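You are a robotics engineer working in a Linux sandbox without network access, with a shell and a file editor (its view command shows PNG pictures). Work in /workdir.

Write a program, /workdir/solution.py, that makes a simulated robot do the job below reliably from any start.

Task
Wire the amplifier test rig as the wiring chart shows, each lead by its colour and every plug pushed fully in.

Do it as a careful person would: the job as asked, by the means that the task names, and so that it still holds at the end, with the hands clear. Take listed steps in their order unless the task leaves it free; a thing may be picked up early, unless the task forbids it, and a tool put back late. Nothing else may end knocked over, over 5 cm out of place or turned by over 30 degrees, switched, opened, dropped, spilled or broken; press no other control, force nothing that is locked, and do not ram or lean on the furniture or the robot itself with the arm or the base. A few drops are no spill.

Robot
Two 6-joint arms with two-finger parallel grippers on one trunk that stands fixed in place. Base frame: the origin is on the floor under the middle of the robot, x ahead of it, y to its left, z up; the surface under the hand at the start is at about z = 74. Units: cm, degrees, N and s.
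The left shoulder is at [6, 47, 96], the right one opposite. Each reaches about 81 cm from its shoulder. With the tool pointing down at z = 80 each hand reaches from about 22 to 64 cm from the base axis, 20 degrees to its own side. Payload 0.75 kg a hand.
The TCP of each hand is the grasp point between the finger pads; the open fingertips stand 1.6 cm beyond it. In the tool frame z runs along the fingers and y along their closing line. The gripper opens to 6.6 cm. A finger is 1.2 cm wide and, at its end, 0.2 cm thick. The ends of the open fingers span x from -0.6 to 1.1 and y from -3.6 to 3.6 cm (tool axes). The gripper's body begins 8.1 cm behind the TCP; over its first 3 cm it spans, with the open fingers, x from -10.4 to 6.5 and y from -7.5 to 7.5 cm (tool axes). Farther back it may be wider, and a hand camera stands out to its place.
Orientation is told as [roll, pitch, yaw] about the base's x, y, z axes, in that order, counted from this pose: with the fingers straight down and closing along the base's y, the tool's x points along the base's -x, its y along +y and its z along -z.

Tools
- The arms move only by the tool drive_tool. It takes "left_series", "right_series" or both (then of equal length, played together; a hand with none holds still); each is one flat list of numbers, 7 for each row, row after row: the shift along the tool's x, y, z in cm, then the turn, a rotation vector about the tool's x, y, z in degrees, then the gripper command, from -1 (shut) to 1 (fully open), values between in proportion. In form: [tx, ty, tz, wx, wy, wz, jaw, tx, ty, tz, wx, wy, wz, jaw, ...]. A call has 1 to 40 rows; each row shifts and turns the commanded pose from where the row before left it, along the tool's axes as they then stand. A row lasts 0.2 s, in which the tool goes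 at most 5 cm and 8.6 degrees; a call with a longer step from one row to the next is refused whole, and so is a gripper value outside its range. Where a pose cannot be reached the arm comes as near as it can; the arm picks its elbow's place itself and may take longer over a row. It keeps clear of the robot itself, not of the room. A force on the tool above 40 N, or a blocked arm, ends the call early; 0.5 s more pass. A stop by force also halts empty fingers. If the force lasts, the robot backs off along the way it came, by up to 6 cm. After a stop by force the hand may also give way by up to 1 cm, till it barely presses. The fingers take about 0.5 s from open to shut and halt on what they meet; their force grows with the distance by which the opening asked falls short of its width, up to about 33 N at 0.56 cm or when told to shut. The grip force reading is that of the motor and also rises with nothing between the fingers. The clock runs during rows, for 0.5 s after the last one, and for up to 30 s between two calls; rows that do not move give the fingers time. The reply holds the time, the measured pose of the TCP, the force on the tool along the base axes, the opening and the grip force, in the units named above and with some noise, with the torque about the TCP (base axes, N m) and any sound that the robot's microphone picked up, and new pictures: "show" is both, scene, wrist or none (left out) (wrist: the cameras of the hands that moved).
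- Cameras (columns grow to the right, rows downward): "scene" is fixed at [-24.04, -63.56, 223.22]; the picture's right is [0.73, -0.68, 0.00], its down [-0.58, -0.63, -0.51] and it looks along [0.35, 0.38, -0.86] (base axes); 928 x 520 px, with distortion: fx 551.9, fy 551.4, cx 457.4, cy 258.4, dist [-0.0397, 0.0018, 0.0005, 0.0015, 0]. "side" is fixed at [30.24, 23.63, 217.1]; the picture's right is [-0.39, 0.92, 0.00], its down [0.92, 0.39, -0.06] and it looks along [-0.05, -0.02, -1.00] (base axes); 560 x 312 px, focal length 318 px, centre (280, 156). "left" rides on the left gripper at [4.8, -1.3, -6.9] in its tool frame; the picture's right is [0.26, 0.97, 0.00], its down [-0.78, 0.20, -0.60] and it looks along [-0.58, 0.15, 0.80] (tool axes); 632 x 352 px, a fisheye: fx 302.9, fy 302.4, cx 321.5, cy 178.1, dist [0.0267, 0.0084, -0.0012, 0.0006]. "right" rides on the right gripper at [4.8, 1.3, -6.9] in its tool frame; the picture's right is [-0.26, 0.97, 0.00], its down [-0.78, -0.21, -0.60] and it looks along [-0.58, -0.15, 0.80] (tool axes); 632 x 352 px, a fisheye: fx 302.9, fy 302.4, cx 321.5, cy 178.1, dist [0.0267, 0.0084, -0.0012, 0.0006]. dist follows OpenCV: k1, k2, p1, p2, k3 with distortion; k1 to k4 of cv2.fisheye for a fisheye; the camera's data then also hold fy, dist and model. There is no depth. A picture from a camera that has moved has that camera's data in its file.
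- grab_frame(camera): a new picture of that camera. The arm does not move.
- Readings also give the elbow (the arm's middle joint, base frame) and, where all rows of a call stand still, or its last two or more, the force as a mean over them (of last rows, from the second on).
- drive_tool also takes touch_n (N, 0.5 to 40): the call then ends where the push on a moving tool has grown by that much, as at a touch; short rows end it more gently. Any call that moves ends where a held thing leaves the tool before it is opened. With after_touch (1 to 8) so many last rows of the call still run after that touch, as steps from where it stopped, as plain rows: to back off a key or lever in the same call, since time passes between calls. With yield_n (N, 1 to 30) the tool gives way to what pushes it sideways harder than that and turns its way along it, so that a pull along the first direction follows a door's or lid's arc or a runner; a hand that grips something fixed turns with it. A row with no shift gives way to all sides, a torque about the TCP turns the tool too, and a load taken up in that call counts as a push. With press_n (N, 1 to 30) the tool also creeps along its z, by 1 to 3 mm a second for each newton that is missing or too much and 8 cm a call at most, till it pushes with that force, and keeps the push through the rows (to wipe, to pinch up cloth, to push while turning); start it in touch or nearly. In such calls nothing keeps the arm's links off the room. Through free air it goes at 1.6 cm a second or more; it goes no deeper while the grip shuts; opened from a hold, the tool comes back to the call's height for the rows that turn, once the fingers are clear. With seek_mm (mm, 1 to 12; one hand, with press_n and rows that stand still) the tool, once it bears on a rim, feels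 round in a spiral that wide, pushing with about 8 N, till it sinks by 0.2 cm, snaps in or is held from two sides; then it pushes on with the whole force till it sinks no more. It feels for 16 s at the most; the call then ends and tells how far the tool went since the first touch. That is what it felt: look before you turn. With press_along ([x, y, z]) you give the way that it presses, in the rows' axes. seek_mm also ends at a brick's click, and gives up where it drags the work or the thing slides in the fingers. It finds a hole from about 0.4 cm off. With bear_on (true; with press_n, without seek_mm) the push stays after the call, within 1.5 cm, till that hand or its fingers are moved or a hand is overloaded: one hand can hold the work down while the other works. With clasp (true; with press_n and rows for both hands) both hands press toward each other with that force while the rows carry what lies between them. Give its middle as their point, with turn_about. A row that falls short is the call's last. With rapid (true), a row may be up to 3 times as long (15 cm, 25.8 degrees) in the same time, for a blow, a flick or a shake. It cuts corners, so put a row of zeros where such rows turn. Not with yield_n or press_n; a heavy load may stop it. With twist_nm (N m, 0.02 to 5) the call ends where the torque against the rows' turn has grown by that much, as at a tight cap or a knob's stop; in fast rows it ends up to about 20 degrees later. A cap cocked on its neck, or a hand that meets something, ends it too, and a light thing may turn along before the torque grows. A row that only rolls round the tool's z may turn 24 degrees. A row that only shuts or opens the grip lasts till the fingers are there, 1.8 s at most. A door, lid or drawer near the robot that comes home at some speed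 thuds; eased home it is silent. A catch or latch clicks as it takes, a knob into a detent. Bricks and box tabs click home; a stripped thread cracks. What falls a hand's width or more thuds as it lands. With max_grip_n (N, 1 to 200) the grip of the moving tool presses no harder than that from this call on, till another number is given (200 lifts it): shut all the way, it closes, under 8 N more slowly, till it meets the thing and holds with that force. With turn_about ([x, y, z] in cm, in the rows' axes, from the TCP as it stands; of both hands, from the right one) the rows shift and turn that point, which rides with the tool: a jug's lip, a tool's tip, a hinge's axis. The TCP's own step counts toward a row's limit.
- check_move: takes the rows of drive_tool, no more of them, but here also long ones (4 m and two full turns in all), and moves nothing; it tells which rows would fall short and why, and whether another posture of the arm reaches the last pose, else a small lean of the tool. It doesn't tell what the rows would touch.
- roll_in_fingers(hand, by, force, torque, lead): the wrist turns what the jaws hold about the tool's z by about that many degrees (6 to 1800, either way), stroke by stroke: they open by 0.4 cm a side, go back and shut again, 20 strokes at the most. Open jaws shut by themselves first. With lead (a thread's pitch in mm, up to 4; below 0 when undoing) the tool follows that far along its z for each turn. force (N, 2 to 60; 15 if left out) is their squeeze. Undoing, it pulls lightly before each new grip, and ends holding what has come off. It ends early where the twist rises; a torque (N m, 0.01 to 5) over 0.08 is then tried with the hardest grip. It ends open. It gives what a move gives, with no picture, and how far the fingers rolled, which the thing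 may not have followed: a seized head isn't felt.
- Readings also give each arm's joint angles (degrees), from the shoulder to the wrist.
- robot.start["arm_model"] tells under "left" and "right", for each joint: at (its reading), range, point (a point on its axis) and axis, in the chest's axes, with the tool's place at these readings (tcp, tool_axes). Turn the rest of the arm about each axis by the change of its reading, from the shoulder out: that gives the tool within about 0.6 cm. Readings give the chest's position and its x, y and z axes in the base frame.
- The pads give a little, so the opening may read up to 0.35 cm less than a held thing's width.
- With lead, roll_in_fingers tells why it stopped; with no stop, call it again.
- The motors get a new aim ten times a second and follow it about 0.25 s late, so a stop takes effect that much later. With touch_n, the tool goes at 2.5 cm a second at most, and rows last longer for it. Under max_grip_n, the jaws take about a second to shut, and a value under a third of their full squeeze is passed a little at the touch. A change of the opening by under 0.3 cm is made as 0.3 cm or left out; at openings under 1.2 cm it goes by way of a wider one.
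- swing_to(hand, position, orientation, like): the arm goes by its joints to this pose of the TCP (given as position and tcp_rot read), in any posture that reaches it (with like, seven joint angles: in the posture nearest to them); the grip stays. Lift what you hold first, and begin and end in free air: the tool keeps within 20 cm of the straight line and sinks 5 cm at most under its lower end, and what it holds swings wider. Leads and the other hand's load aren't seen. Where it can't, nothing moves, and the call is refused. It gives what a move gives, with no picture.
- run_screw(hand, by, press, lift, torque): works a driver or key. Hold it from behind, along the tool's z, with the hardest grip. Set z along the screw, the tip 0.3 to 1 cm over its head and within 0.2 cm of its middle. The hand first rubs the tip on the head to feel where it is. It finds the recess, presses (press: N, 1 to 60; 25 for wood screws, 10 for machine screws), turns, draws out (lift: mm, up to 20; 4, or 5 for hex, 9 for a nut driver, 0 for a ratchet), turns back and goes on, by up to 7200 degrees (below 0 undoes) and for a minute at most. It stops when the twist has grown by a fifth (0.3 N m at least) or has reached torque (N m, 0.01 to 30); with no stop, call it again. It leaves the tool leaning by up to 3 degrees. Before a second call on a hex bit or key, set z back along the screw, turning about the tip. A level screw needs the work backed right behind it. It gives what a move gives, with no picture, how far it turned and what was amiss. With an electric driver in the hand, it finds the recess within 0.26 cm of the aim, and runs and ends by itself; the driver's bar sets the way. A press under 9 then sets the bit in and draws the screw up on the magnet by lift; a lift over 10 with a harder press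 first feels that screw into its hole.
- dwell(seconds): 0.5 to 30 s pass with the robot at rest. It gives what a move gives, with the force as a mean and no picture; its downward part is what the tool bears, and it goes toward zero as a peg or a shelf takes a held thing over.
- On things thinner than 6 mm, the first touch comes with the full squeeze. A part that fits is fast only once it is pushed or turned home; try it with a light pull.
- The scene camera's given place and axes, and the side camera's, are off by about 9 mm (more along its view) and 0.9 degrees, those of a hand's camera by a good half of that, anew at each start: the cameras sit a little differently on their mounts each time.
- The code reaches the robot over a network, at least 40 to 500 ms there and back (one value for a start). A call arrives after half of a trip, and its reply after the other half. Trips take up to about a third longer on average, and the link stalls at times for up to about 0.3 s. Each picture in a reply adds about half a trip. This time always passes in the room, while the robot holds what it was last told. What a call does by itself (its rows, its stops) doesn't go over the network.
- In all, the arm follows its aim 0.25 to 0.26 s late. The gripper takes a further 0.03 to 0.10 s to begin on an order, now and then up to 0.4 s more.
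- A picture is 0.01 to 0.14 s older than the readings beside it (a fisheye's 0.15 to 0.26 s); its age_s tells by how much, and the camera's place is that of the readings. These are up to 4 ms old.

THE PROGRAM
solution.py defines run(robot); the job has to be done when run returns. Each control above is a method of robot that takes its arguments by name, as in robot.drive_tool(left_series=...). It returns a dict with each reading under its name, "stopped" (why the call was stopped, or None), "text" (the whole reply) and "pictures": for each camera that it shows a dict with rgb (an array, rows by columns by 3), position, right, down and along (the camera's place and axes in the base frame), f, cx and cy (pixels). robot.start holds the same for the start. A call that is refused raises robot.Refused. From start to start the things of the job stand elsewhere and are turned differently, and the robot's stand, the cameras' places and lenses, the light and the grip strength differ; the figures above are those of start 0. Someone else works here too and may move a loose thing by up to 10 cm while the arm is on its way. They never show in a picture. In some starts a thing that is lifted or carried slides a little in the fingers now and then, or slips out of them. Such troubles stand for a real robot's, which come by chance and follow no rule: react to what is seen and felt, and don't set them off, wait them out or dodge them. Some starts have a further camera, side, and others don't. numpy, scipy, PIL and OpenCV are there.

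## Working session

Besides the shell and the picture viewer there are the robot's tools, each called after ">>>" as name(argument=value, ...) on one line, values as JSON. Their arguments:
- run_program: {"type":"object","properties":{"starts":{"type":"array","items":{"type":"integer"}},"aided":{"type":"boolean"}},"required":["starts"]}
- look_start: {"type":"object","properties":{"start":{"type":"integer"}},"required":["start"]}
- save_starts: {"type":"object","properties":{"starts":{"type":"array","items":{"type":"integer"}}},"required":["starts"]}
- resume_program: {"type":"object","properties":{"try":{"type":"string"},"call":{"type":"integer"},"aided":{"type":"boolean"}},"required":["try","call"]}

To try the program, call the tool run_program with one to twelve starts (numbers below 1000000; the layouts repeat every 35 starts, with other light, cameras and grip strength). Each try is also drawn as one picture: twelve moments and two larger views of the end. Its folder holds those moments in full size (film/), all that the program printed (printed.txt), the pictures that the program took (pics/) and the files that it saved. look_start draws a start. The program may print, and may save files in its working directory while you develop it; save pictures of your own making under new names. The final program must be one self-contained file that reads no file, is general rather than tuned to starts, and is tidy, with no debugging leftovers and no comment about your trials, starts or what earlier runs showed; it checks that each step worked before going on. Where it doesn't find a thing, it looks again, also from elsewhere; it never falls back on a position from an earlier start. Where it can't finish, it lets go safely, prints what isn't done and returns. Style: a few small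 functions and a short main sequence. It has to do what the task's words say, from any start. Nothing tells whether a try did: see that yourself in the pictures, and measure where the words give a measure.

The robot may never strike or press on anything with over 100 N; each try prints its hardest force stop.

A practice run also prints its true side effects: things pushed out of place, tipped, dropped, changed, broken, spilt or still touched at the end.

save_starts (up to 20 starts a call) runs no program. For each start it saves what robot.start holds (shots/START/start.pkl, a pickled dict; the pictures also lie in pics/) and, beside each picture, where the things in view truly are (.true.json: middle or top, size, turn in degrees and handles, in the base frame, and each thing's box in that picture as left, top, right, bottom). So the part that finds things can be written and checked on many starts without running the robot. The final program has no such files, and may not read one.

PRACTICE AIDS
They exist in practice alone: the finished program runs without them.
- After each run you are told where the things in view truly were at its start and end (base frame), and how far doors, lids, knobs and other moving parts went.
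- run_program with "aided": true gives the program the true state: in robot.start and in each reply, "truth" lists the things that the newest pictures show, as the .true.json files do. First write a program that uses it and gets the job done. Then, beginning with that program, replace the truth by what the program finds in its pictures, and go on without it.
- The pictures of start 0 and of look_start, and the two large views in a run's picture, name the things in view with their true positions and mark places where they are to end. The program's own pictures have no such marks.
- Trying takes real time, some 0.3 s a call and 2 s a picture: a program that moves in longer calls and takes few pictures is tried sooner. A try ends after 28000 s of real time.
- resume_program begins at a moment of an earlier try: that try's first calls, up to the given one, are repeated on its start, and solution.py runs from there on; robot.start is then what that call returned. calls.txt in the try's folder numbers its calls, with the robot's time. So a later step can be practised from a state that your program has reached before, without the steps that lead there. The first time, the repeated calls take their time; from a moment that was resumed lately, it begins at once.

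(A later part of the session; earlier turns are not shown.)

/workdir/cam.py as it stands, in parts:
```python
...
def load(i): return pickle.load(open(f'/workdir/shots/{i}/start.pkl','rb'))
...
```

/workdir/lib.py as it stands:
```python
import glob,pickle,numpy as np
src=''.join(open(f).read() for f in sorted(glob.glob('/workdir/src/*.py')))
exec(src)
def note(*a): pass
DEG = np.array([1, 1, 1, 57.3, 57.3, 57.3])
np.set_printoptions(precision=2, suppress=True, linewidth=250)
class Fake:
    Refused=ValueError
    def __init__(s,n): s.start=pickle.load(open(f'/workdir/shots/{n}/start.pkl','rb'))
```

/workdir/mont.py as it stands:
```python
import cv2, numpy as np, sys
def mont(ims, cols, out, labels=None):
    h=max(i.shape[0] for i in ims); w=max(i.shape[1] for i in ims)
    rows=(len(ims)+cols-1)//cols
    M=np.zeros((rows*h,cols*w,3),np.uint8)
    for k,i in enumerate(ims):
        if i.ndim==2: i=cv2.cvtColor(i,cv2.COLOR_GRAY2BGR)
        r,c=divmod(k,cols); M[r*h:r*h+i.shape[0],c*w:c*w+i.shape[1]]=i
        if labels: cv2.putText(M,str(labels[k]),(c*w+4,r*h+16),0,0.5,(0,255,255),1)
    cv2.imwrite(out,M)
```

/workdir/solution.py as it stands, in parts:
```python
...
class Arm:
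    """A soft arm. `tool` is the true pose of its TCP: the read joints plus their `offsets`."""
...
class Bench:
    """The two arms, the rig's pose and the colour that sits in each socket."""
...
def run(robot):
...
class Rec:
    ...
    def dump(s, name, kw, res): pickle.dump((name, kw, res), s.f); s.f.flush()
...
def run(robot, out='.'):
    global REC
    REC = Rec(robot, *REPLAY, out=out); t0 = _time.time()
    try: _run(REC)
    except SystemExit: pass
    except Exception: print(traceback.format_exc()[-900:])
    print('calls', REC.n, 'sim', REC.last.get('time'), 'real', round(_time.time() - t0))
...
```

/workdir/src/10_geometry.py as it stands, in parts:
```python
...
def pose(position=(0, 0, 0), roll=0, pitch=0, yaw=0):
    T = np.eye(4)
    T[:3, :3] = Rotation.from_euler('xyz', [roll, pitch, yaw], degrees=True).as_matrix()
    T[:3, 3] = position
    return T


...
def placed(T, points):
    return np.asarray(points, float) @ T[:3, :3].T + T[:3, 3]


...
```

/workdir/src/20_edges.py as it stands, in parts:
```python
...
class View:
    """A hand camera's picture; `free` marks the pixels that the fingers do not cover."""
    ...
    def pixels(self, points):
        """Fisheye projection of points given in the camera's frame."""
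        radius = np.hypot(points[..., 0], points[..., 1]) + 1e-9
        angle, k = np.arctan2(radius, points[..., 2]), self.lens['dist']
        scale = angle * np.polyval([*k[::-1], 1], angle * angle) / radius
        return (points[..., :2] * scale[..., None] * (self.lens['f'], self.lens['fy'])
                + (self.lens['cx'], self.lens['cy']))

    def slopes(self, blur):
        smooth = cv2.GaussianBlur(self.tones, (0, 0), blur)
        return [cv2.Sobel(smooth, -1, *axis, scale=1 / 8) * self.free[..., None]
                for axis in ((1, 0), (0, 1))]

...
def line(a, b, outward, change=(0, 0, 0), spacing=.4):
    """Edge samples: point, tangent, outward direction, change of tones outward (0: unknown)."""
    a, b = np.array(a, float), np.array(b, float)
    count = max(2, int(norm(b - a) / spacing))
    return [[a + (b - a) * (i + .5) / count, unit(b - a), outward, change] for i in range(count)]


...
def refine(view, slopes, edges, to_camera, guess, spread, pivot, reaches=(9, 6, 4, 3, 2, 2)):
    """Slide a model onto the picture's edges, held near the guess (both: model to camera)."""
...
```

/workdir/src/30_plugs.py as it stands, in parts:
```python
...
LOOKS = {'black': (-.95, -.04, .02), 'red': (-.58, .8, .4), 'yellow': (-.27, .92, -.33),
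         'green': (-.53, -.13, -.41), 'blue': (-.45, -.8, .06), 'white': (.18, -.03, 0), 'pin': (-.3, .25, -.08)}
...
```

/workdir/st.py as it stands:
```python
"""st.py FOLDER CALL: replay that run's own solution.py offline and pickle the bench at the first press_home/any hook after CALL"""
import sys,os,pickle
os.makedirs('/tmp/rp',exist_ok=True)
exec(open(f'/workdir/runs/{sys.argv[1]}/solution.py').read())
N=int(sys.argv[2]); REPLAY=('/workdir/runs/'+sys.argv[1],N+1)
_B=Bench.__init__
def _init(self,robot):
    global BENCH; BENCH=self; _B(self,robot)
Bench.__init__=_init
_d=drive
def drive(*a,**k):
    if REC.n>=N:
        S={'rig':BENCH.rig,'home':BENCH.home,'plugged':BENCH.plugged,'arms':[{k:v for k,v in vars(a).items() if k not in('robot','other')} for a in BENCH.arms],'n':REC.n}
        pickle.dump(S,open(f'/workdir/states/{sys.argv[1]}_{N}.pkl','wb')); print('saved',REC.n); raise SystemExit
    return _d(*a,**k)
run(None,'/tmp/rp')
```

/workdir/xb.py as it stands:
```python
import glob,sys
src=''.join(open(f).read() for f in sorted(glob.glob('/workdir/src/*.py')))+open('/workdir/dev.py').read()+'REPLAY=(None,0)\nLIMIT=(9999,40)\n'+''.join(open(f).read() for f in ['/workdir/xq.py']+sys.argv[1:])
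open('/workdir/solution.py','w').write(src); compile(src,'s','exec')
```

>>> resume_program(try="runs/036_start33", call=151, aided=true)

```text
start 33: the program ran to its end; ended at 290 s after 7 calls; force stops 0; side effects: rig red lead b is still touched; rig is still touched; picture: runs/038_start33/film.png
truly, at the start (base frame, cm): patch lead middle [34.2, 90.7, 74.2]; banana plug middle [32.7, 79.4, 74.6], turned -178.0 degrees; banana plug middle [36.5, 79.5, 74.6], turned -178.0 degrees; patch lead middle [40.3, 76.8, 74.2]; banana plug middle [34.2, 67.2, 74.6], turned 157.0 degrees; banana plug middle [37.7, 65.7, 74.6], turned 157.0 degrees; patch lead middle [51.5, 87.6, 74.2]; banana plug middle [46.1, 77.5, 74.6], turned 161.0 degrees; banana plug middle [49.7, 76.3, 74.6], turned 161.0 degrees; patch lead middle [30.2, -57.1, 74.2]; jack plug middle [28.4, -46.0, 74.6], turned 0.0 degrees; jack plug middle [32.2, -46.0, 74.6], turned 0.0 degrees; patch lead middle [40.9, -61.7, 74.4]; banana plug middle [34.1, -52.8, 74.6], turned 24.0 degrees; banana plug middle [37.4, -50.8, 74.6], turned 22.0 degrees; patch lead middle [43.3, -61.5, 74.4]
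truly, at the end (base frame, cm): patch lead middle [30.1, 35.6, 76.2]; banana plug middle [40.4, 39.5, 78.3], turned -91.0 degrees; banana plug middle [39.7, 30.2, 78.2], turned -91.0 degrees; patch lead middle [29.6, 22.9, 76.3]; banana plug middle [40.0, 26.3, 78.3], turned -91.0 degrees; banana plug middle [39.7, 18.9, 78.3], turned -92.0 degrees; patch lead middle [51.5, 87.6, 74.2]; banana plug middle [46.1, 77.5, 74.6], turned 161.0 degrees; banana plug middle [49.7, 76.3, 74.6], turned 161.0 degrees; patch lead middle [30.2, -57.1, 74.2]; jack plug middle [28.4, -46.0, 74.6], turned 0.0 degrees; jack plug middle [32.2, -46.0, 74.6], turned 0.0 degrees; patch lead middle [40.9, -61.7, 74.4]; banana plug middle [34.1, -52.8, 74.6], turned 24.0 degrees; banana plug middle [37.4, -50.8, 74.6], turned 22.0 degrees; patch lead middle [43.3, -61.5, 74.4]
(14, 16, 0, 0, None)  [ 0.07  0.04 -0.18  0.01] [-13.   1.  14.] | brace [ 0.   -0.   -0.01] [16.  6. 19.]
(17, 16, 0, 0, None)  [ 0.08  0.03 -0.19  0.01] [-23.   3.  13.] | brace [ 0.01 -0.01 -0.01] [17.  7. 19.]
(20, 16, 0, 0, None)  [ 0.1   0.02 -0.19  0.01] [-22.   3.  15.] | brace [ 0.01 -0.01 -0.01] [17.  7. 18.]
(23, 16, 0, 0, None)  [ 0.12  0.01 -0.2   0.01] [-29.   4.  13.] | brace [ 0.02 -0.02 -0.01] [16.  8. 19.]
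(26, 16, 0, 0, None)  [ 0.35 -0.02 -0.21 -0.48] [-26.   3.  11.] | brace [ 0.09 -0.08 -0.01] [17.  8. 18.]
(29, 16, 0, 0, None)  [ 0.45 -0.03 -0.22 -0.58] [-30.   4.  14.] | brace [ 0.12 -0.1  -0.  ] [19. 10. 17.]
(32, 16, 0, 0, None)  [ 1.04 -0.05 -0.2  -1.65] [-27.   3.   7.] | brace [ 0.34 -0.23  0.05] [19.  8. 17.]
calls 7 sim 290.2 real 89
```

>>> resume_program(try="runs/036_start33", call=151, aided=true)

```text
start 33: the program ran to its end; ended at 286 s after 4 calls; force stops 0; side effects: rig red lead b is still touched; rig is still touched; picture: runs/039_start33/film.png
truly, at the start (base frame, cm): patch lead middle [34.2, 90.7, 74.2]; banana plug middle [32.7, 79.4, 74.6], turned -178.0 degrees; banana plug middle [36.5, 79.5, 74.6], turned -178.0 degrees; patch lead middle [40.3, 76.8, 74.2]; banana plug middle [34.2, 67.2, 74.6], turned 157.0 degrees; banana plug middle [37.7, 65.7, 74.6], turned 157.0 degrees; patch lead middle [51.5, 87.6, 74.2]; banana plug middle [46.1, 77.5, 74.6], turned 161.0 degrees; banana plug middle [49.7, 76.3, 74.6], turned 161.0 degrees; patch lead middle [30.2, -57.1, 74.2]; jack plug middle [28.4, -46.0, 74.6], turned 0.0 degrees; jack plug middle [32.2, -46.0, 74.6], turned 0.0 degrees; patch lead middle [40.9, -61.7, 74.4]; banana plug middle [34.1, -52.8, 74.6], turned 24.0 degrees; banana plug middle [37.4, -50.8, 74.6], turned 22.0 degrees; patch lead middle [43.3, -61.5, 74.4]
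truly, at the end (base frame, cm): patch lead middle [29.3, 35.3, 76.3]; banana plug middle [39.4, 39.6, 78.3], turned -91.0 degrees; banana plug middle [39.3, 30.3, 78.4], turned -90.0 degrees; patch lead middle [28.8, 22.9, 76.3]; banana plug middle [39.1, 26.3, 78.3], turned -91.0 degrees; banana plug middle [39.0, 18.9, 78.3], turned -91.0 degrees; patch lead middle [51.5, 87.6, 74.2]; banana plug middle [46.1, 77.5, 74.6], turned 161.0 degrees; banana plug middle [49.7, 76.3, 74.6], turned 161.0 degrees; patch lead middle [30.2, -57.1, 74.2]; jack plug middle [28.4, -46.0, 74.6], turned 0.0 degrees; jack plug middle [32.2, -46.0, 74.6], turned 0.0 degrees; patch lead middle [40.9, -61.7, 74.4]; banana plug middle [34.1, -52.8, 74.6], turned 24.0 degrees; banana plug middle [37.4, -50.8, 74.6], turned 22.0 degrees; patch lead middle [43.3, -61.5, 74.4]
(20, 8, 0, 0, None)  [ 0.01  0.   -0.02  0.  ] [-23.   4.   5.] | brace [ 0.   -0.   -0.01] [17.  7. 18.]
(20, 8, 4, 0, None)  [ 0.09 -0.02 -0.04 -0.1 ] [-21.   2.   4.] | brace [ 0.01 -0.   -0.01] [18.  8. 19.]
(20, 8, 8, 0, None)  [ 0.33 -0.05 -0.02 -0.69] [-24.   6.   2.] | brace [ 0.02 -0.01 -0.01] [16.  7. 20.]
(20, 8, 12, 0, None) SNAP [ 0.54 -0.05  0.   -1.08] [-24.   4.   1.] | brace [ 0.02 -0.01 -0.01] [16.  5. 20.]
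calls 4 sim 286.3 real 21
```

```bash
cd /workdir && stat -c '%n %y' runs/03[789]_start33/film.png runs/03[789]_start33/solution.py runs/03[789]_start33/notes.txt
```

```text
runs/037_start33/film.png 1970-01-01 00:00:00.000000000 +0000
runs/038_start33/film.png 1970-01-01 00:00:00.000000000 +0000
runs/039_start33/film.png 1970-01-01 00:00:00.000000000 +0000
runs/037_start33/solution.py 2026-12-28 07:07:07.137503503 +0000
runs/038_start33/solution.py 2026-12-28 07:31:53.030854933 +0000
runs/039_start33/solution.py 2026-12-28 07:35:46.522305291 +0000
runs/037_start33/notes.txt 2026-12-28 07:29:23.490286980 +0000
runs/038_start33/notes.txt 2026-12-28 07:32:21.130295472 +0000
runs/039_start33/notes.txt 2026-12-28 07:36:32.704584349 +0000
```

```bash
cd /workdir
cat > hv2.py <<'E'
"""hv2.py RUN_DIR...: replay each run's own solution.py and save every picture taken with a plug in the hand -> held/*.pkl"""
import sys,os,pickle
os.makedirs('/tmp/rp',exist_ok=True); os.makedirs('/workdir/held',exist_ok=True)
d=sys.argv[1].rstrip('/').split('/')[-1]
exec(open(f'/workdir/runs/{d}/solution.py').read())
REPLAY=('/workdir/runs/'+d,10**6); OUT=[]
_B=Bench.__init__
def _init(self,robot):
    global BENCH; BENCH=self; _B(self,robot)
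Bench.__init__=_init
_r=Arm.read
def read(self,reply):
    _r(self,reply)
    if self.picture is not None and getattr(self,'grip',None) is not None and .5<self.opening<1.2:
        f=sys._getframe(); loc={}
        while f: loc={**{k:v for k,v in f.f_locals.items() if k in('colour','socket')},**loc}; f=f.f_back
        OUT.append(dict(n=REC.n,run=d,side=self.side,picture=self.picture,opening=self.opening,tool=self.tool,mount=self.mount,grip=self.grip,rig=BENCH.rig,truth=[t for t in reply.get('truth',[]) if 'plug' in t['name']],**loc))
Arm.read=read
run(None,'/tmp/rp')
pickle.dump(OUT,open(f'/workdir/held/{d}.pkl','wb')); print(d,len(OUT))
E
(for d in runs/036_start33 runs/036_start0 runs/034_start0 runs/034_start13 runs/032_start*; do python hv2.py $d 2>&1 | tail -1; done) & (for d in runs/036_start7 runs/036_start13 runs/034_start33 runs/034_start7 runs/033_start34 runs/024_start*; do python hv2.py $d 2>&1 | tail -1; done); wait
```

```text
036_start7 14
036_start33 30
036_start13 8
034_start33 4
036_start0 21
034_start7 2
034_start0 4
033_start34 0
034_start13 2
024_start0 0
032_start0 7
024_start13 0
032_start33 4
024_start20 0
032_start34 0
024_start28 0
032_start7 2
024_start33 0
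024_start34 0
024_start7 0
024_start9 0
```

```bash
cd /workdir && cat > h1.py <<'E'
exec(open('lib.py').read())
from mont import *
H=[h for f in sorted(glob.glob('held/*.pkl')) for h in pickle.load(open(f,'rb'))]
def tr(h):
    T=h['tool']@inv(h['grip']); c=placed(T,(1.75,0,0))
    if not h['truth']: return None
    t=min(h['truth'],key=lambda t:norm(t['centre']-c)); d=placed(inv(T),t['centre'])-(1.75,0,0)
    return None if norm(d)>2 else (d,t['tilt'])
def crop(h,k=3):
    v=View(h['picture'],h['opening']); uv=v.pixels(placed(inv(h['mount'])@inv(h['grip']),[(1.5,0,0)]))[0].astype(int)
    a=h['picture']['rgb']; u0,v0=uv[0]-45,max(uv[1]-85,0)
    return cv2.resize(np.clip((a[v0:v0+160,u0:u0+90]/255.)**.7*255,0,255).astype(np.uint8)[...,::-1],None,fx=k,fy=k,interpolation=cv2.INTER_CUBIC),(u0,v0)
if __name__=='__main__':
    print(len(H)); 
    from collections import Counter; print(Counter((h['colour'],h['side']) for h in H))
    S=[]
    for c in LOOKS:
        L=[h for h in H if h['colour']==c]; S+=L[::max(1,len(L)//4)][:4]
    mont([crop(h,2)[0][::-1,::-1].copy() for h in S],8,'v/a.png',[f"{h['run'][1:3]}.{h['run'][9:]}:{h['n']} {tr(h) and tr(h)[1]}" for h in S])
E
python h1.py
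```

```text
98
Counter({('red', 'left'): 26, ('yellow', 'left'): 25, ('black', 'left'): 18, ('green', 'right'): 16, ('white', 'right'): 8, ('blue', 'right'): 5})
```

View /workdir/v/a.png

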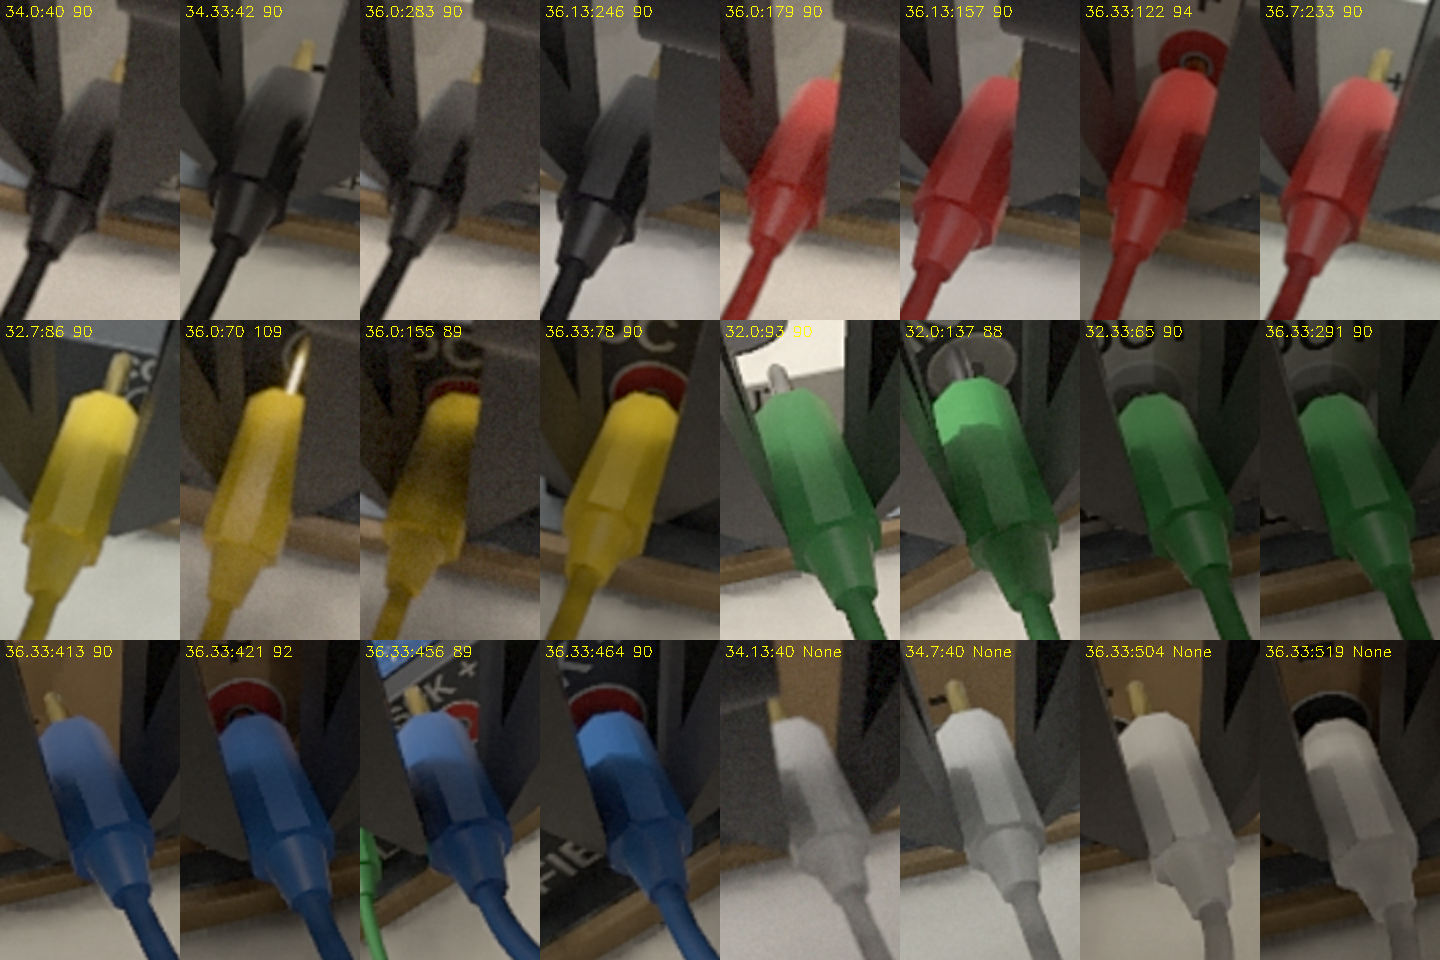

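```bash
cd /workdir && cat > h2.py <<'E'
exec(open('h1.py').read().split("if __name__")[0])
import sys
def held_edges(eye, P):
    facing = np.arctan2(eye[2], eye[1])
    def spoke(turn): return np.array([0, np.cos(facing + turn), np.sin(facing + turn)])
    def flank(side, x0, r0, x1, r1, sp=.2):
        out = spoke(side * np.arccos(r0 / np.hypot(*eye[1:])))
        return line((x0, 0, 0) + r0 * out, (x1, 0, 0) + r1 * out, out, spacing=sp)
    def rim(x, r, turns): return [[(x, 0, 0) + r * spoke(t), np.cross((1, 0, 0), spoke(t)), (1, 0, 0), (0, 0, 0)] for t in turns]
    arc = np.linspace(-1, 1, 15)
    parts = [rim(P['L'], .54, arc), rim(0, .54, arc), rim(P['tx'], P['tr'], arc[::2])]
    parts += [flank(s, .1, .55, 2.6, .55, .3) for s in (1, -1)] + [flank(s, P['tx'] + .05, P['tr'], -.1, P['r0'], .12) for s in (1, -1)]
    parts += [flank(s, 3.7, .2, 4.4, .2, .15) for s in (1, -1)] + [rim(P['tip'], .1, arc[::3])]
    return parts
P0 = dict(L=2.7, tx=-1.2, tr=.25, r0=.38, tip=4.55)
def fit_held(h, guess=None, P=P0, spread=(.5, .05, .12, .1, 10, 1), reaches=(4, 3, 2), blur=1):
    view = View(h['picture'], h['opening']); slopes = view.slopes(blur)
    guess = inv(h['mount']) @ inv(h['grip']) @ (np.eye(4) if guess is None else guess)
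    parts = held_edges(inv(guess)[:3, 3], P); edges = np.concatenate(parts)
    starts = [guess @ pose((1.3 + dx, 0, 0), pitch=p) @ pose((-1.3, 0, 0)) for dx in (-.6, -.3, 0, .3, .6) for p in (-20, -10, 0, 10, 20)]
    fit = max((refine(view, slopes, edges, T, guess, spread, (1.3, 0, 0), reaches) for T in starts), key=lambda f: f.score)
    shown = [p.mean() for p in np.split(fit.matched, np.cumsum([len(p) for p in parts])[:-1])]
    return fit, edges, view, np.array(shown)
def judge(h, fit):
    T = h['tool'] @ h['mount'] @ fit.to_camera
    if not tr(h): return None
    c = placed(T, (1.75, 0, 0)); t = min(h['truth'], key=lambda t: norm(t['centre'] - c))
    return np.r_[placed(inv(T), t['centre']) - (1.75, 0, 0), t['tilt'] - 90 - np.degrees(np.arcsin(T[2, 0]))]
if __name__ == '__main__':
    ims, lab = [], []
    for h in H:
        if h['opening'] < .85: continue
        fit, edges, view, shown = fit_held(h)
        D = h['grip'] @ h['mount'] @ fit.to_camera
        j = judge(h, fit)
        print(h['run'][1:3], h['run'][9:], h['n'], h['colour'][:3], f'{fit.score:.0f}', 'd', placed(D, (1.3, 0, 0))[[0, 2]] - (1.3, 0), f'{np.degrees(np.arcsin(D[2,0])):.0f}', 'true', tr(h) and tr(h)[1], 'err', j, ''.join(str(min(9, int(s * 10))) for s in shown))
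        im, o = crop(h, 2)
        for (u, v), m in zip(view.pixels(placed(fit.to_camera, edges[:, 0])), fit.matched): cv2.circle(im, (int((u - o[0] + .5) * 2), int((v - o[1] + .5) * 2)), 1, (0, 255, 0) if m > .3 else (255, 0, 255), -1)
        ims.append(im[::-1, ::-1].copy()); lab.append(f"{h['run'][9:]}:{h['n']}")
    mont(ims[::4], 8, 'v/a.png', lab[::4])
E
python h2.py
```

```text
32 0 93 gre 20 d [0.12 0.01] -7 true 90 err [0.18 0.25 0.29 6.92] 3040541303
32 0 98 gre 20 d [-0.06  0.  ] 3 true 91 err [ 0.41  0.25  0.19 -1.9 ] 5300411000
32 0 127 gre 23 d [ 0.14 -0.01] -1 true 89 err [0.28 0.33 0.2  1.35] 3300433500
32 0 132 gre 22 d [0.14 0.01] -1 true 89 err [0.25 0.34 0.12 0.75] 4300343200
32 0 137 gre 20 d [0.14 0.  ] -1 true 88 err [0.22 0.33 0.16 0.23] 4200333000
32 0 142 gre 22 d [0.14 0.01] 1 true 91 err [0.21 0.31 0.12 0.89] 4300342001
32 0 147 gre 24 d [0.13 0.02] 3 true 93 err [0.19 0.37 0.19 0.76] 5300354000
32 33 60 gre 18 d [0.2 0. ] -7 true 91 err [-0.53  0.16 -0.01  7.04] 2030332401
32 33 65 gre 23 d [0.06 0.01] -1 true 90 err [-0.42  0.15  0.    1.07] 6300512000
32 33 95 gre 23 d [0.06 0.01] 1 true 89 err [-0.53  0.15 -0.05 -1.96] 5300432100
32 33 100 gre 21 d [0.06 0.01] 2 true 88 err [-0.52  0.17 -0.04 -1.91] 4300422010
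32 7 86 yel 24 d [ 0.02 -0.  ] -0 true 90 err [0.87 0.31 0.2  0.42] 6202022060
32 7 91 yel 24 d [ 0.15 -0.02] -8 true 88 err [0.64 0.28 0.32 5.74] 6024045001
34 0 40 bla 14 d [ 0.28 -0.02] -5 true 90 err [-0.03  0.11  0.11  5.59] 1040134020
34 0 46 bla 15 d [-0.04  0.06] 1 true 91 err [ 0.25  0.13  0.01 -0.45] 2303011000
34 0 72 bla 12 d [ 0.06 -0.  ] -4 true 90 err [0.36 0.12 0.27 3.8 ] 0200130003
34 0 78 bla 11 d [0.29 0.  ] -2 true 90 err [0.21 0.09 0.23 2.07] 1000133003
34 13 40 whi 13 d [ 0.07 -0.  ] -1 true None err None 3100012001
34 13 46 whi 20 d [-0.03  0.03] 2 true None err None 5300032002
34 33 42 bla 23 d [ 0.5  -0.01] -6 true 90 err [-0.84  0.1  -0.05  6.02] 2024046273
34 33 48 bla 17 d [0.65 0.12] 13 true 90 err [ -0.95   0.15   0.03 -13.45] 3203204003
34 33 94 bla 14 d [ 0.4  -0.03] -8 true 87 err [-0.86  0.15 -0.13  5.84] 0030151053
34 33 100 bla 21 d [0.36 0.01] 10 true 109 err [-0.92  0.16  0.4   6.47] 2002044374
34 7 40 whi 25 d [0.16 0.01] 2 true None err None 7300511130
34 7 46 whi 23 d [0.15 0.02] 2 true None err None 6200522000
36 0 38 yel 16 d [0.01 0.05] 4 true 94 err [0.32 0.07 0.05 0.88] 3201230000
36 0 46 yel 17 d [-0.07  0.06] 9 true 98 err [ 0.42  0.09 -0.11 -0.67] 3102530001
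36 0 54 yel 17 d [-0.07  0.05] 8 true 95 err [ 0.36  0.04 -0.05 -1.26] 3201320001
36 0 62 yel 13 d [-0.07  0.05] 14 true 105 err [ 0.33  0.04 -0.04  1.67] 3201130020
36 0 70 yel 13 d [-0.1   0.04] 18 true 109 err [ 0.29  0.07 -0.02  1.85] 3202030020
36 0 78 yel 9 d [-0.38  0.  ] 10 true 115 err [ 0.55  0.1   0.12 15.99] 0102020050
36 0 108 yel 14 d [0.12 0.05] -1 true 90 err [0.19 0.11 0.16 0.85] 2200040040
36 0 116 yel 14 d [0.06 0.07] 4 true 92 err [ 0.27  0.07  0.12 -2.05] 4202120000
36 0 141 yel 12 d [-0.03  0.04] -1 true 89 err [0.4  0.01 0.11 0.8 ] 0101130071
36 0 149 yel 14 d [0.02 0.03] 5 true 92 err [ 0.43  0.05  0.13 -3.28] 4200003000
36 0 155 yel 17 d [-0.04  0.  ] 1 true 89 err [ 0.38  0.11  0.17 -2.62] 4200004002
36 0 179 red 15 d [0.08 0.04] -1 true 90 err [ 0.22  0.03 -0.01  1.8 ] 3200230000
36 0 187 red 15 d [0.27 0.07] 11 true 90 err [  0.06   0.12  -0.15 -11.31] 3300202003
36 0 207 red 16 d [0.22 0.03] -1 true 89 err [ 0.26  0.07  0.01 -0.01] 2200030064
36 0 215 red 16 d [0.21 0.03] -2 true 89 err [0.26 0.06 0.13 0.77] 4300020002
36 0 222 red 17 d [0.26 0.08] 3 true 88 err [ 0.16  0.13 -0.04 -6.86] 2201404020
36 0 233 red 8 d [0.36 0.02] 1 true 88 err [ 1.38  0.   -0.2  -4.85] 0100200005
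36 0 283 bla 15 d [ 0.25 -0.01] -5 true 90 err [-0.11  0.05  0.1   5.85] 1030055010
36 0 291 bla 16 d [ 0.04 -0.01] 4 true 91 err [ 0.17  0.13  0.04 -2.47] 2201007000
36 0 298 bla 18 d [-0.14  0.01] -6 true 88 err [ 0.27  0.08 -0.02  2.37] 3201233000
36 0 309 bla 8 d [0.46 0.01] -9 true 88 err [ 1.09  0.09 -0.25  5.2 ] 1200010031
36 13 90 yel 16 d [-0.11  0.05] 2 true 90 err [ 0.45 -0.04  0.07 -1.26] 2302110010
36 13 98 yel 16 d [-0.01  0.01] -1 true 90 err [0.34 0.06 0.11 0.65] 2300013000
36 13 157 red 17 d [0.08 0.08] 7 true 90 err [ 0.26  0.   -0.14 -6.35] 0402234000
36 13 165 red 17 d [-0.15  0.04] 1 true 90 err [ 0.53 -0.04 -0.07 -1.33] 3302030003
36 13 192 red 18 d [0.14 0.06] 6 true 89 err [ 0.19  0.03 -0.04 -6.65] 1401234001
36 13 200 red 16 d [0.01 0.  ] 1 true 91 err [ 0.42 -0.06  0.1  -0.03] 2302031010
36 13 207 red 20 d [0.14 0.09] 8 true 89 err [ 0.16 -0.07 -0.11 -8.93] 2400334000
36 13 246 bla 14 d [-0.02 -0.01] -1 true 90 err [0.4  0.05 0.06 1.81] 2200022022
36 33 40 yel 27 d [0.35 0.01] -4 true 90 err [-0.64  0.06 -0.01  4.52] 3007046137
36 33 48 yel 23 d [ 0.39 -0.  ] -5 true 91 err [-0.6   0.2   0.1   6.15] 5027025002
36 33 70 yel 27 d [ 0.27 -0.01] -5 true 90 err [-0.55  0.17  0.09  5.17] 3027037084
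36 33 78 yel 25 d [0.09 0.01] -0 true 90 err [-0.29  0.24  0.08  0.51] 5205035000
36 33 85 yel 22 d [-0.02  0.01] 1 true 89 err [-0.28  0.16  0.11 -2.31] 6206002000
36 33 114 red 26 d [ 0.29 -0.02] -5 true 90 err [-0.68  0.09 -0.    5.59] 5005143146
36 33 122 red 26 d [0.2 0. ] 4 true 94 err [-0.65  0.2   0.1   0.66] 6306030005
36 33 143 red 23 d [0.15 0.01] -1 true 90 err [-0.55  0.14  0.01  0.97] 2304021244
36 33 151 red 23 d [ 0.17 -0.  ] -1 true 90 err [-0.54  0.23  0.11  1.08] 6207012001
36 33 157 red 23 d [0.4  0.06] -1 true 88 err [-0.76  0.16 -0.11 -3.55] 4021443340
36 33 167 red 18 d [0.66 0.01] -7 true 88 err [ 0.2   0.16 -0.41  1.76] 2305023003
36 33 219 bla 20 d [0.48 0.  ] -5 true 90 err [-0.91  0.07  0.03  5.97] 2032044051
36 33 227 bla 19 d [ 0.47 -0.01] -6 true 91 err [-0.81  0.21  0.03  6.58] 5033142000
36 33 247 bla 19 d [0.1  0.01] -2 true 89 err [-0.2   0.16  0.03  1.3 ] 2204040162
36 33 255 bla 17 d [0.64 0.07] 5 true 90 err [-0.76  0.2   0.05 -4.99] 5023110004
36 33 283 gre 17 d [0.22 0.01] -7 true 90 err [-0.59  0.15 -0.02  6.75] 3030333200
36 33 291 gre 23 d [0.06 0.03] -1 true 90 err [-0.45  0.26  0.01  0.98] 6200334000
36 33 369 gre 17 d [0.03 0.01] 4 true 90 err [-0.52  0.09 -0.09 -1.88] 4100330013
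36 33 377 gre 23 d [ 0.07 -0.  ] 2 true 90 err [-0.48  0.17 -0.06 -1.4 ] 6200631000
36 33 384 gre 19 d [0.28 0.04] 4 true 89 err [-0.71  0.21 -0.2  -4.71] 4201432000
36 33 413 blu 21 d [0.03 0.01] -1 true 90 err [-0.23  0.21 -0.03  1.05] 5400320040
36 33 421 blu 22 d [0.03 0.01] 2 true 92 err [-0.3   0.2   0.03  1.04] 5300522001
36 33 456 blu 26 d [0.25 0.01] -4 true 89 err [-0.6   0.17 -0.08  4.17] 4010554505
36 33 464 blu 27 d [0.16 0.01] -1 true 90 err [-0.41  0.26 -0.13  0.81] 7300641000
36 33 471 blu 22 d [0.23 0.05] 2 true 89 err [-0.59  0.27 -0.19 -3.25] 4300623000
36 33 504 whi 24 d [0.01 0.  ] -1 true None err None 5300623000
36 33 512 whi 22 d [-0.02  0.03] -1 true None err None 6200421003
36 33 519 whi 23 d [-0.09  0.02] -3 true None err None 7300422000
36 7 42 yel 25 d [ 0.16 -0.01] -6 true 90 err [0.61 0.24 0.24 5.45] 5011035076
36 7 81 yel 13 d [0.28 0.06] -11 true 74 err [ 0.39  0.14  0.52 -4.69] 4101010100
36 7 89 yel 15 d [-0.21  0.01] 14 true 73 err [  0.9    0.21   0.11 -30.71] 6012001004
36 7 97 yel 15 d [-0.06 -0.  ] 6 true 73 err [  0.72   0.16   0.34 -22.55] 6100001002
36 7 104 yel 16 d [0.54 0.03] 11 true 71 err [  0.14   0.21   0.42 -29.63] 4043000201
36 7 233 red 22 d [ 0.15 -0.01] -6 true 90 err [0.56 0.24 0.18 6.32] 3042034063
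36 7 241 red 22 d [-0.03 -0.  ] 2 true 93 err [0.68 0.17 0.11 1.18] 5303020402
36 7 249 red 19 d [-0.04 -0.  ] 7 true 96 err [0.63 0.16 0.05 0.29] 3302021024
36 7 257 red 21 d [-0.01 -0.01] 8 true 97 err [ 0.69  0.23  0.09 -0.3 ] 4402023012
36 7 264 red 20 d [-0.16 -0.  ] 6 true 93 err [ 0.71  0.25  0.03 -3.02] 5302003001
36 7 275 red 20 d [0.88 0.06] 6 true 88 err [ 0.85  0.18 -0.33 -8.05] 4205213030
36 7 312 red 21 d [-0.01 -0.02] -1 true 90 err [0.82 0.26 0.1  1.16] 4303230140
36 7 320 red 23 d [ 0.14 -0.03] -7 true 90 err [0.68 0.15 0.2  6.73] 6021044004
36 7 346 bla 17 d [-0.08 -0.01] -3 true 90 err [0.76 0.15 0.11 2.95] 2302020042
```

View /workdir/v/a.png

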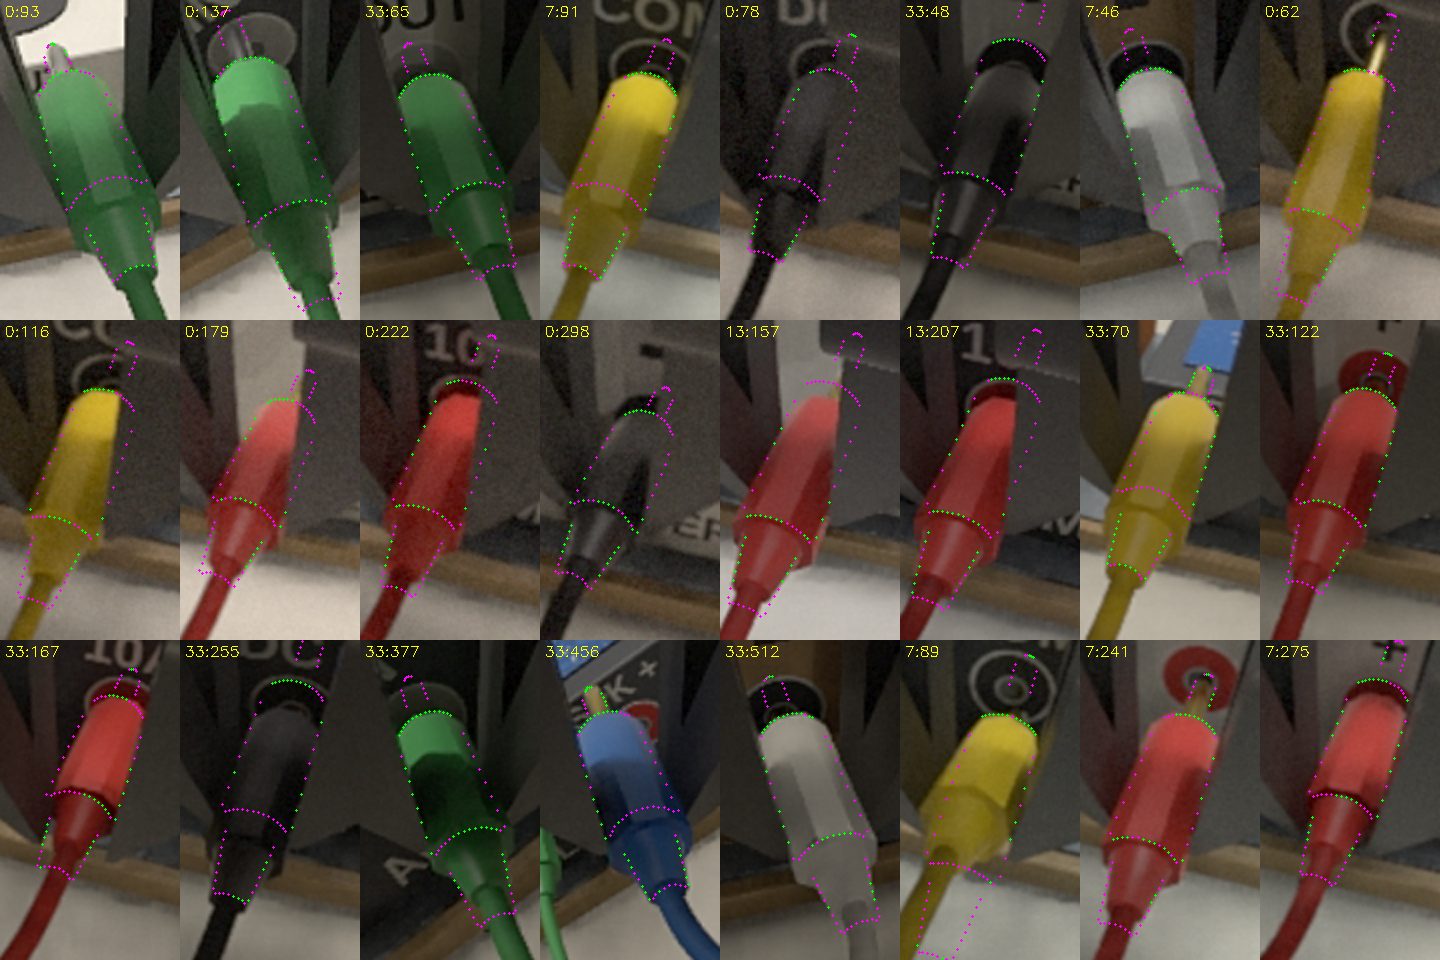

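```bash
cd /workdir && cat > h3.py <<'E'
exec(open('h2.py').read().split("if __name__")[0])
def held_edges(eye, P, colour):
    facing = np.arctan2(eye[2], eye[1])
    change = np.negative(LOOKS[colour]) * ((1, 0, 0) if colour in ('black', 'white') else (0, 1, 1))
    def spoke(turn): return np.array([0, np.cos(facing + turn), np.sin(facing + turn)])
    def flank(side, x0, r0, x1, r1, sp, ch):
        out = spoke(side * np.arccos(r0 / np.hypot(*eye[1:])))
        return line((x0, 0, 0) + r0 * out, (x1, 0, 0) + r1 * out, out, ch, spacing=sp)
    def rim(x, r, turns, ch): return [[(x, 0, 0) + r * spoke(t), np.cross((1, 0, 0), spoke(t)), (1, 0, 0), ch] for t in turns]
    arc = np.linspace(-1, 1, 15)
    parts = [rim(P['L'], .55, arc, change), rim(P['sh'], .55, arc, (1, 0, 0)), rim(P['tx'], P['tr'], arc[::2], (1, 0, 0))]
    parts += [flank(s, .1, P['R'], 2.6, P['R'], .3, change) for s in (1, -1)] + [flank(s, P['tx'] + .05, P['tr'], -.1, P['r0'], .12, change) for s in (1, -1)]
    parts += [flank(s, 3.6, .2, 4.2, .2, .15, (0, 0, 0)) for s in (1, -1)] + [rim(P['tip'], .1, arc[::3], (0, 0, 0))]
    return parts
P0 = dict(L=2.7, sh=0, R=.56, tx=-.95, tr=.27, r0=.38, tip=4.4)
def fit_held(h, guess=None, P=P0, spread=(.5, .05, .12, .1, 10, 1), reaches=(4, 3, 2), blur=1, wide=True):
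    view = View(h['picture'], h['opening']); slopes = view.slopes(blur)
    guess = inv(h['mount']) @ inv(h['grip']) @ (np.eye(4) if guess is None else guess)
    parts = held_edges(inv(guess)[:3, 3], P, h['colour']); edges = np.concatenate(parts)
    starts = [guess @ pose((1.3 + dx, 0, 0), pitch=p) @ pose((-1.3, 0, 0)) for dx in ((-.6, -.3, 0, .3, .6) if wide else (0, .2)) for p in ((-20, -10, 0, 10, 20) if wide else (0,))]
    fit = max((refine(view, slopes, edges, T, guess, spread, (1.3, 0, 0), reaches) for T in starts), key=lambda f: f.score)
    shown = [p.mean() for p in np.split(fit.matched, np.cumsum([len(p) for p in parts])[:-1])]
    return fit, edges, view, np.array(shown)
if __name__ == '__main__':
    G = [h for h in H if h['opening'] > .85 and (not tr(h) or abs(tr(h)[1] - 90) < 2)][::2]
    def total(P):
        F = [fit_held(h, P=P, wide=False, spread=(.5, .05, .1, .1, 1, 1))[0] for h in G]
        return np.mean([f.score for f in F])
    P = dict(P0); best = total(P); print(best)
    for rnd in range(2):
        for k, st in dict(L=.06, tx=.07, tr=.025, r0=.025, tip=.1, R=.02).items():
            for sg in (1, -1):
                while (s := total(Q := {**P, k: P[k] + sg * st / (1 + rnd)})) > best: P, best = Q, s
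        print(best, P)
E
time python h3.py
```

```text
Traceback (most recent call last):
  File "/workdir/h3.py", line 1, in <module>
    exec(open('h2.py').read().split("if __name__")[0])
    ~~~~^^^^^^^^^^^^^^^^^^^^^^^^^^^^^^^^^^^^^^^^^^^^^^
  File "<string>", line 1
    exec(open('h1.py').read().split("
                                    ^
SyntaxError: unterminated string literal (detected at line 1)

real	0m0.063s
user	0m0.057s
sys	0m0.005s
```

```bash
cd /workdir && sed -i 's/split("if __name__")\[0\]/rsplit("\\nif __name__", 1)[0]/' h2.py h3.py && time python h3.py
```

```text
9.164942115761498
11.203091035462064 {'L': 2.64, 'sh': 0, 'R': 0.5800000000000001, 'tx': -0.8099999999999998, 'tr': 0.24500000000000002, 'r0': 0.355, 'tip': 4.300000000000001}
11.461690491386 {'L': 2.67, 'sh': 0, 'R': 0.5800000000000001, 'tx': -0.8099999999999998, 'tr': 0.2575, 'r0': 0.3675, 'tip': 4.250000000000001}
real	0m23.860s
user	0m17.917s
sys	0m5.268s
```

```bash
cd /workdir && cat > h4.py <<'E'
exec(open('h3.py').read().rsplit("\nif __name__", 1)[0])
P1 = dict(L=2.68, sh=0, R=.57, tx=-.82, tr=.26, r0=.37, tip=4.28)
_he = held_edges
def run_all(mode, blur=1, reaches=(4, 3, 2), spread=(.5, .05, .12, .1, 10, 1), show=False, guess=None):
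    global held_edges
    def he(eye, P, colour):
        parts = _he(eye, P, colour)
        for i, p in enumerate(parts):
            for e in p:
                if mode == 'none' or mode == 'shade' and i not in (1, 2): e[3] = (0, 0, 0)
                if mode == 'look' and i not in (1, 2) and i < 7 and colour not in ('black', 'white'): e[3] = np.negative(LOOKS[colour]) * (0, 1, 1) - (.3, 0, 0) * np.array(colour != 'blue')
        return parts
    held_edges = he; R = []
    for h in H:
        if h['opening'] < .85: continue
        fit, edges, view, shown = fit_held(h, guess, P=P1, blur=blur, reaches=reaches, spread=spread)
        j = judge(h, fit); D = h['grip'] @ h['mount'] @ fit.to_camera
        R.append(j[3] if j is not None else -np.degrees(np.arcsin(D[2, 0])))
        if show and abs(R[-1]) > 3: print(h['run'][1:3], h['run'][9:], h['n'], h['colour'][:3], f'{fit.score:.0f}', 'd', placed(D, (1.3, 0, 0))[[0, 2]] - (1.3, 0), f'{np.degrees(np.arcsin(D[2,0])):.0f}', 'true', tr(h) and tr(h)[1], 'err', j, ''.join(str(min(9, int(s * 10))) for s in shown))
    R = np.array(R); print(mode, blur, reaches, 'median', np.median(R).round(1), 'mad', np.median(abs(R)).round(1), '>3:', (abs(R) > 3).sum(), '>6:', (abs(R) > 6).sum(), 'of', len(R))
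if __name__ == '__main__':
    for mode in ('none', 'shade', 'look', 'signed'):
        for blur in (.8, 1.3): run_all(mode, blur)
    run_all('shade', 1, show=True)
E
time OMP_NUM_THREADS=1 python h4.py
```

```text
none 0.8 (4, 3, 2) median 0.4 mad 0.9 >3: 16 >6: 7 of 96
none 1.3 (4, 3, 2) median 0.4 mad 1.0 >3: 15 >6: 6 of 96
shade 0.8 (4, 3, 2) median 0.3 mad 0.8 >3: 16 >6: 10 of 96
shade 1.3 (4, 3, 2) median 0.4 mad 1.1 >3: 17 >6: 8 of 96
look 0.8 (4, 3, 2) median 0.3 mad 1.4 >3: 27 >6: 12 of 96
look 1.3 (4, 3, 2) median 0.4 mad 1.4 >3: 26 >6: 13 of 96
signed 0.8 (4, 3, 2) median 0.7 mad 1.5 >3: 27 >6: 14 of 96
signed 1.3 (4, 3, 2) median 0.4 mad 1.4 >3: 21 >6: 12 of 96
32 0 132 gre 21 d [0.04 0.03] 3 true 89 err [ 0.35  0.35  0.04 -3.42] 6000565001
32 33 95 gre 22 d [0.03 0.04] 2 true 89 err [-0.5   0.16 -0.08 -3.24] 5000565006
36 0 78 yel 7 d [-0.01  0.03] 19 true 115 err [0.2  0.12 0.05 6.8 ] 1000046000
36 0 187 red 12 d [0.35 0.07] 8 true 90 err [-0.02  0.13 -0.11 -8.79] 3000220012
36 0 233 red 12 d [0.97 0.03] -11 true 88 err [0.78 0.02 0.07 7.21] 0120722000
36 0 291 bla 14 d [0.26 0.08] 9 true 91 err [-0.05  0.09 -0.06 -7.46] 1210234003
36 0 298 bla 16 d [0.11 0.02] 2 true 88 err [ 0.01  0.09 -0.12 -6.14] 4120117000
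36 0 309 bla 7 d [0.58 0.01] -8 true 88 err [ 0.97  0.11 -0.29  4.09] 1200000030
36 33 157 red 23 d [0.27 0.03] 0 true 88 err [-0.64  0.16 -0.07 -4.93] 5007550110
36 7 81 yel 13 d [-0.15  0.01] 10 true 74 err [  0.95   0.16   0.15 -25.98] 5002100003
36 7 89 yel 14 d [0.03 0.01] 2 true 73 err [  0.6    0.19   0.41 -18.18] 5003100002
36 7 97 yel 15 d [-0.08  0.01] 6 true 73 err [  0.74   0.15   0.33 -22.56] 6101001002
36 7 104 yel 15 d [-0.06  0.02] 3 true 71 err [  0.66   0.2    0.48 -21.21] 5102000003
36 7 275 red 24 d [0.94 0.06] 4 true 88 err [ 0.81  0.18 -0.28 -5.89] 4303513015
shade 1 (4, 3, 2) median 0.4 mad 0.9 >3: 14 >6: 9 of 96
real	1m11.680s
user	1m8.038s
sys	0m2.323s
```

```bash
cd /workdir && cat > h5.py <<'E'
exec(open('h4.py').read().rsplit("\nif __name__", 1)[0])
def fit_held(h, guess=None, P=P0, spread=None, reaches=(4, 3, 2), blur=1):
    view = View(h['picture'], h['opening']); slopes = view.slopes(blur)
    guess = inv(h['mount']) @ inv(h['grip']) @ (np.eye(4) if guess is None else guess)
    parts = held_edges(inv(guess)[:3, 3], P, h['colour']); edges = np.concatenate(parts)
    starts = [guess @ pose((1.3 + dx, 0, dz), pitch=p) @ pose((-1.3, 0, 0)) for dx in (-.5, -.25, 0, .25, .5) for dz in (0, .35) for p in (-20, -10, 0, 10, 20)]
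    fit = max((refine(view, slopes, edges, T, guess, spread, (1.3, 0, 0), reaches) for T in starts), key=lambda f: f.score)
    shown = [p.mean() for p in np.split(fit.matched, np.cumsum([len(p) for p in parts])[:-1])]
    return fit, edges, view, np.array(shown)
H = [h for h in H if abs(placed(inv(h['rig']), (h['tool'] @ inv(h['grip']))[:3, 3])[0] + 8) < 1.5 or tr(h) and abs(tr(h)[1] - 90) > 4]
if __name__ == '__main__':
    run_all('none', 1, spread=(.4, .05, .2, .1, 10, 1), show=True)
    run_all('none', 1, spread=(.4, .1, .3, .1, 12, 2), show=True)
    run_all('none', 1, spread=(.4, .1, .2, .1, 12, 2), show=True, guess=pose((1.1, 0, -.3), pitch=-12) @ pose((-1.3, 0, 0)))
E
time OMP_NUM_THREADS=1 python h5.py
```

```text
36 0 78 yel 13 d [-0.19  0.11] 21 true 115 err [ 0.33  0.1  -0.11  4.69] 3310320001
36 7 104 yel 18 d [-0.1   0.05] 3 true 71 err [  0.7    0.2    0.45 -21.36] 6123000002
none 1 (4, 3, 2) median 0.6 mad 1.1 >3: 2 >6: 1 of 48
36 7 81 yel 18 d [0.01 0.3 ] -12 true 74 err [ 0.69  0.1   0.37 -3.28] 3200641000
none 1 (4, 3, 2) median 0.8 mad 1.2 >3: 1 >6: 0 of 48
32 33 95 gre 23 d [ 0.18 -0.13] 3 true 89 err [-0.64  0.17  0.1  -4.01] 5310404006
36 0 108 yel 17 d [ 0.18 -0.09] 5 true 90 err [ 0.16  0.04  0.23 -5.06] 3001455000
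36 0 141 yel 17 d [ 0.16 -0.12] 4 true 89 err [ 0.24  0.01  0.21 -4.77] 2100077162
36 7 81 yel 15 d [ 0.02 -0.2 ] 17 true 74 err [  0.86   0.16   0.23 -33.09] 6001001005
36 7 89 yel 15 d [ 0.07 -0.22] 18 true 73 err [  0.71   0.2    0.33 -34.24] 4102001204
36 7 97 yel 16 d [ 0.07 -0.18] 12 true 73 err [  0.66   0.14   0.42 -28.59] 6003001003
36 7 104 yel 16 d [ 0.17 -0.15] 3 true 71 err [  0.45   0.18   0.66 -21.52] 5033001003
none 1 (4, 3, 2) median -0.5 mad 0.7 >3: 7 >6: 4 of 48
real	0m23.054s
user	0m22.074s
sys	0m0.551s
```

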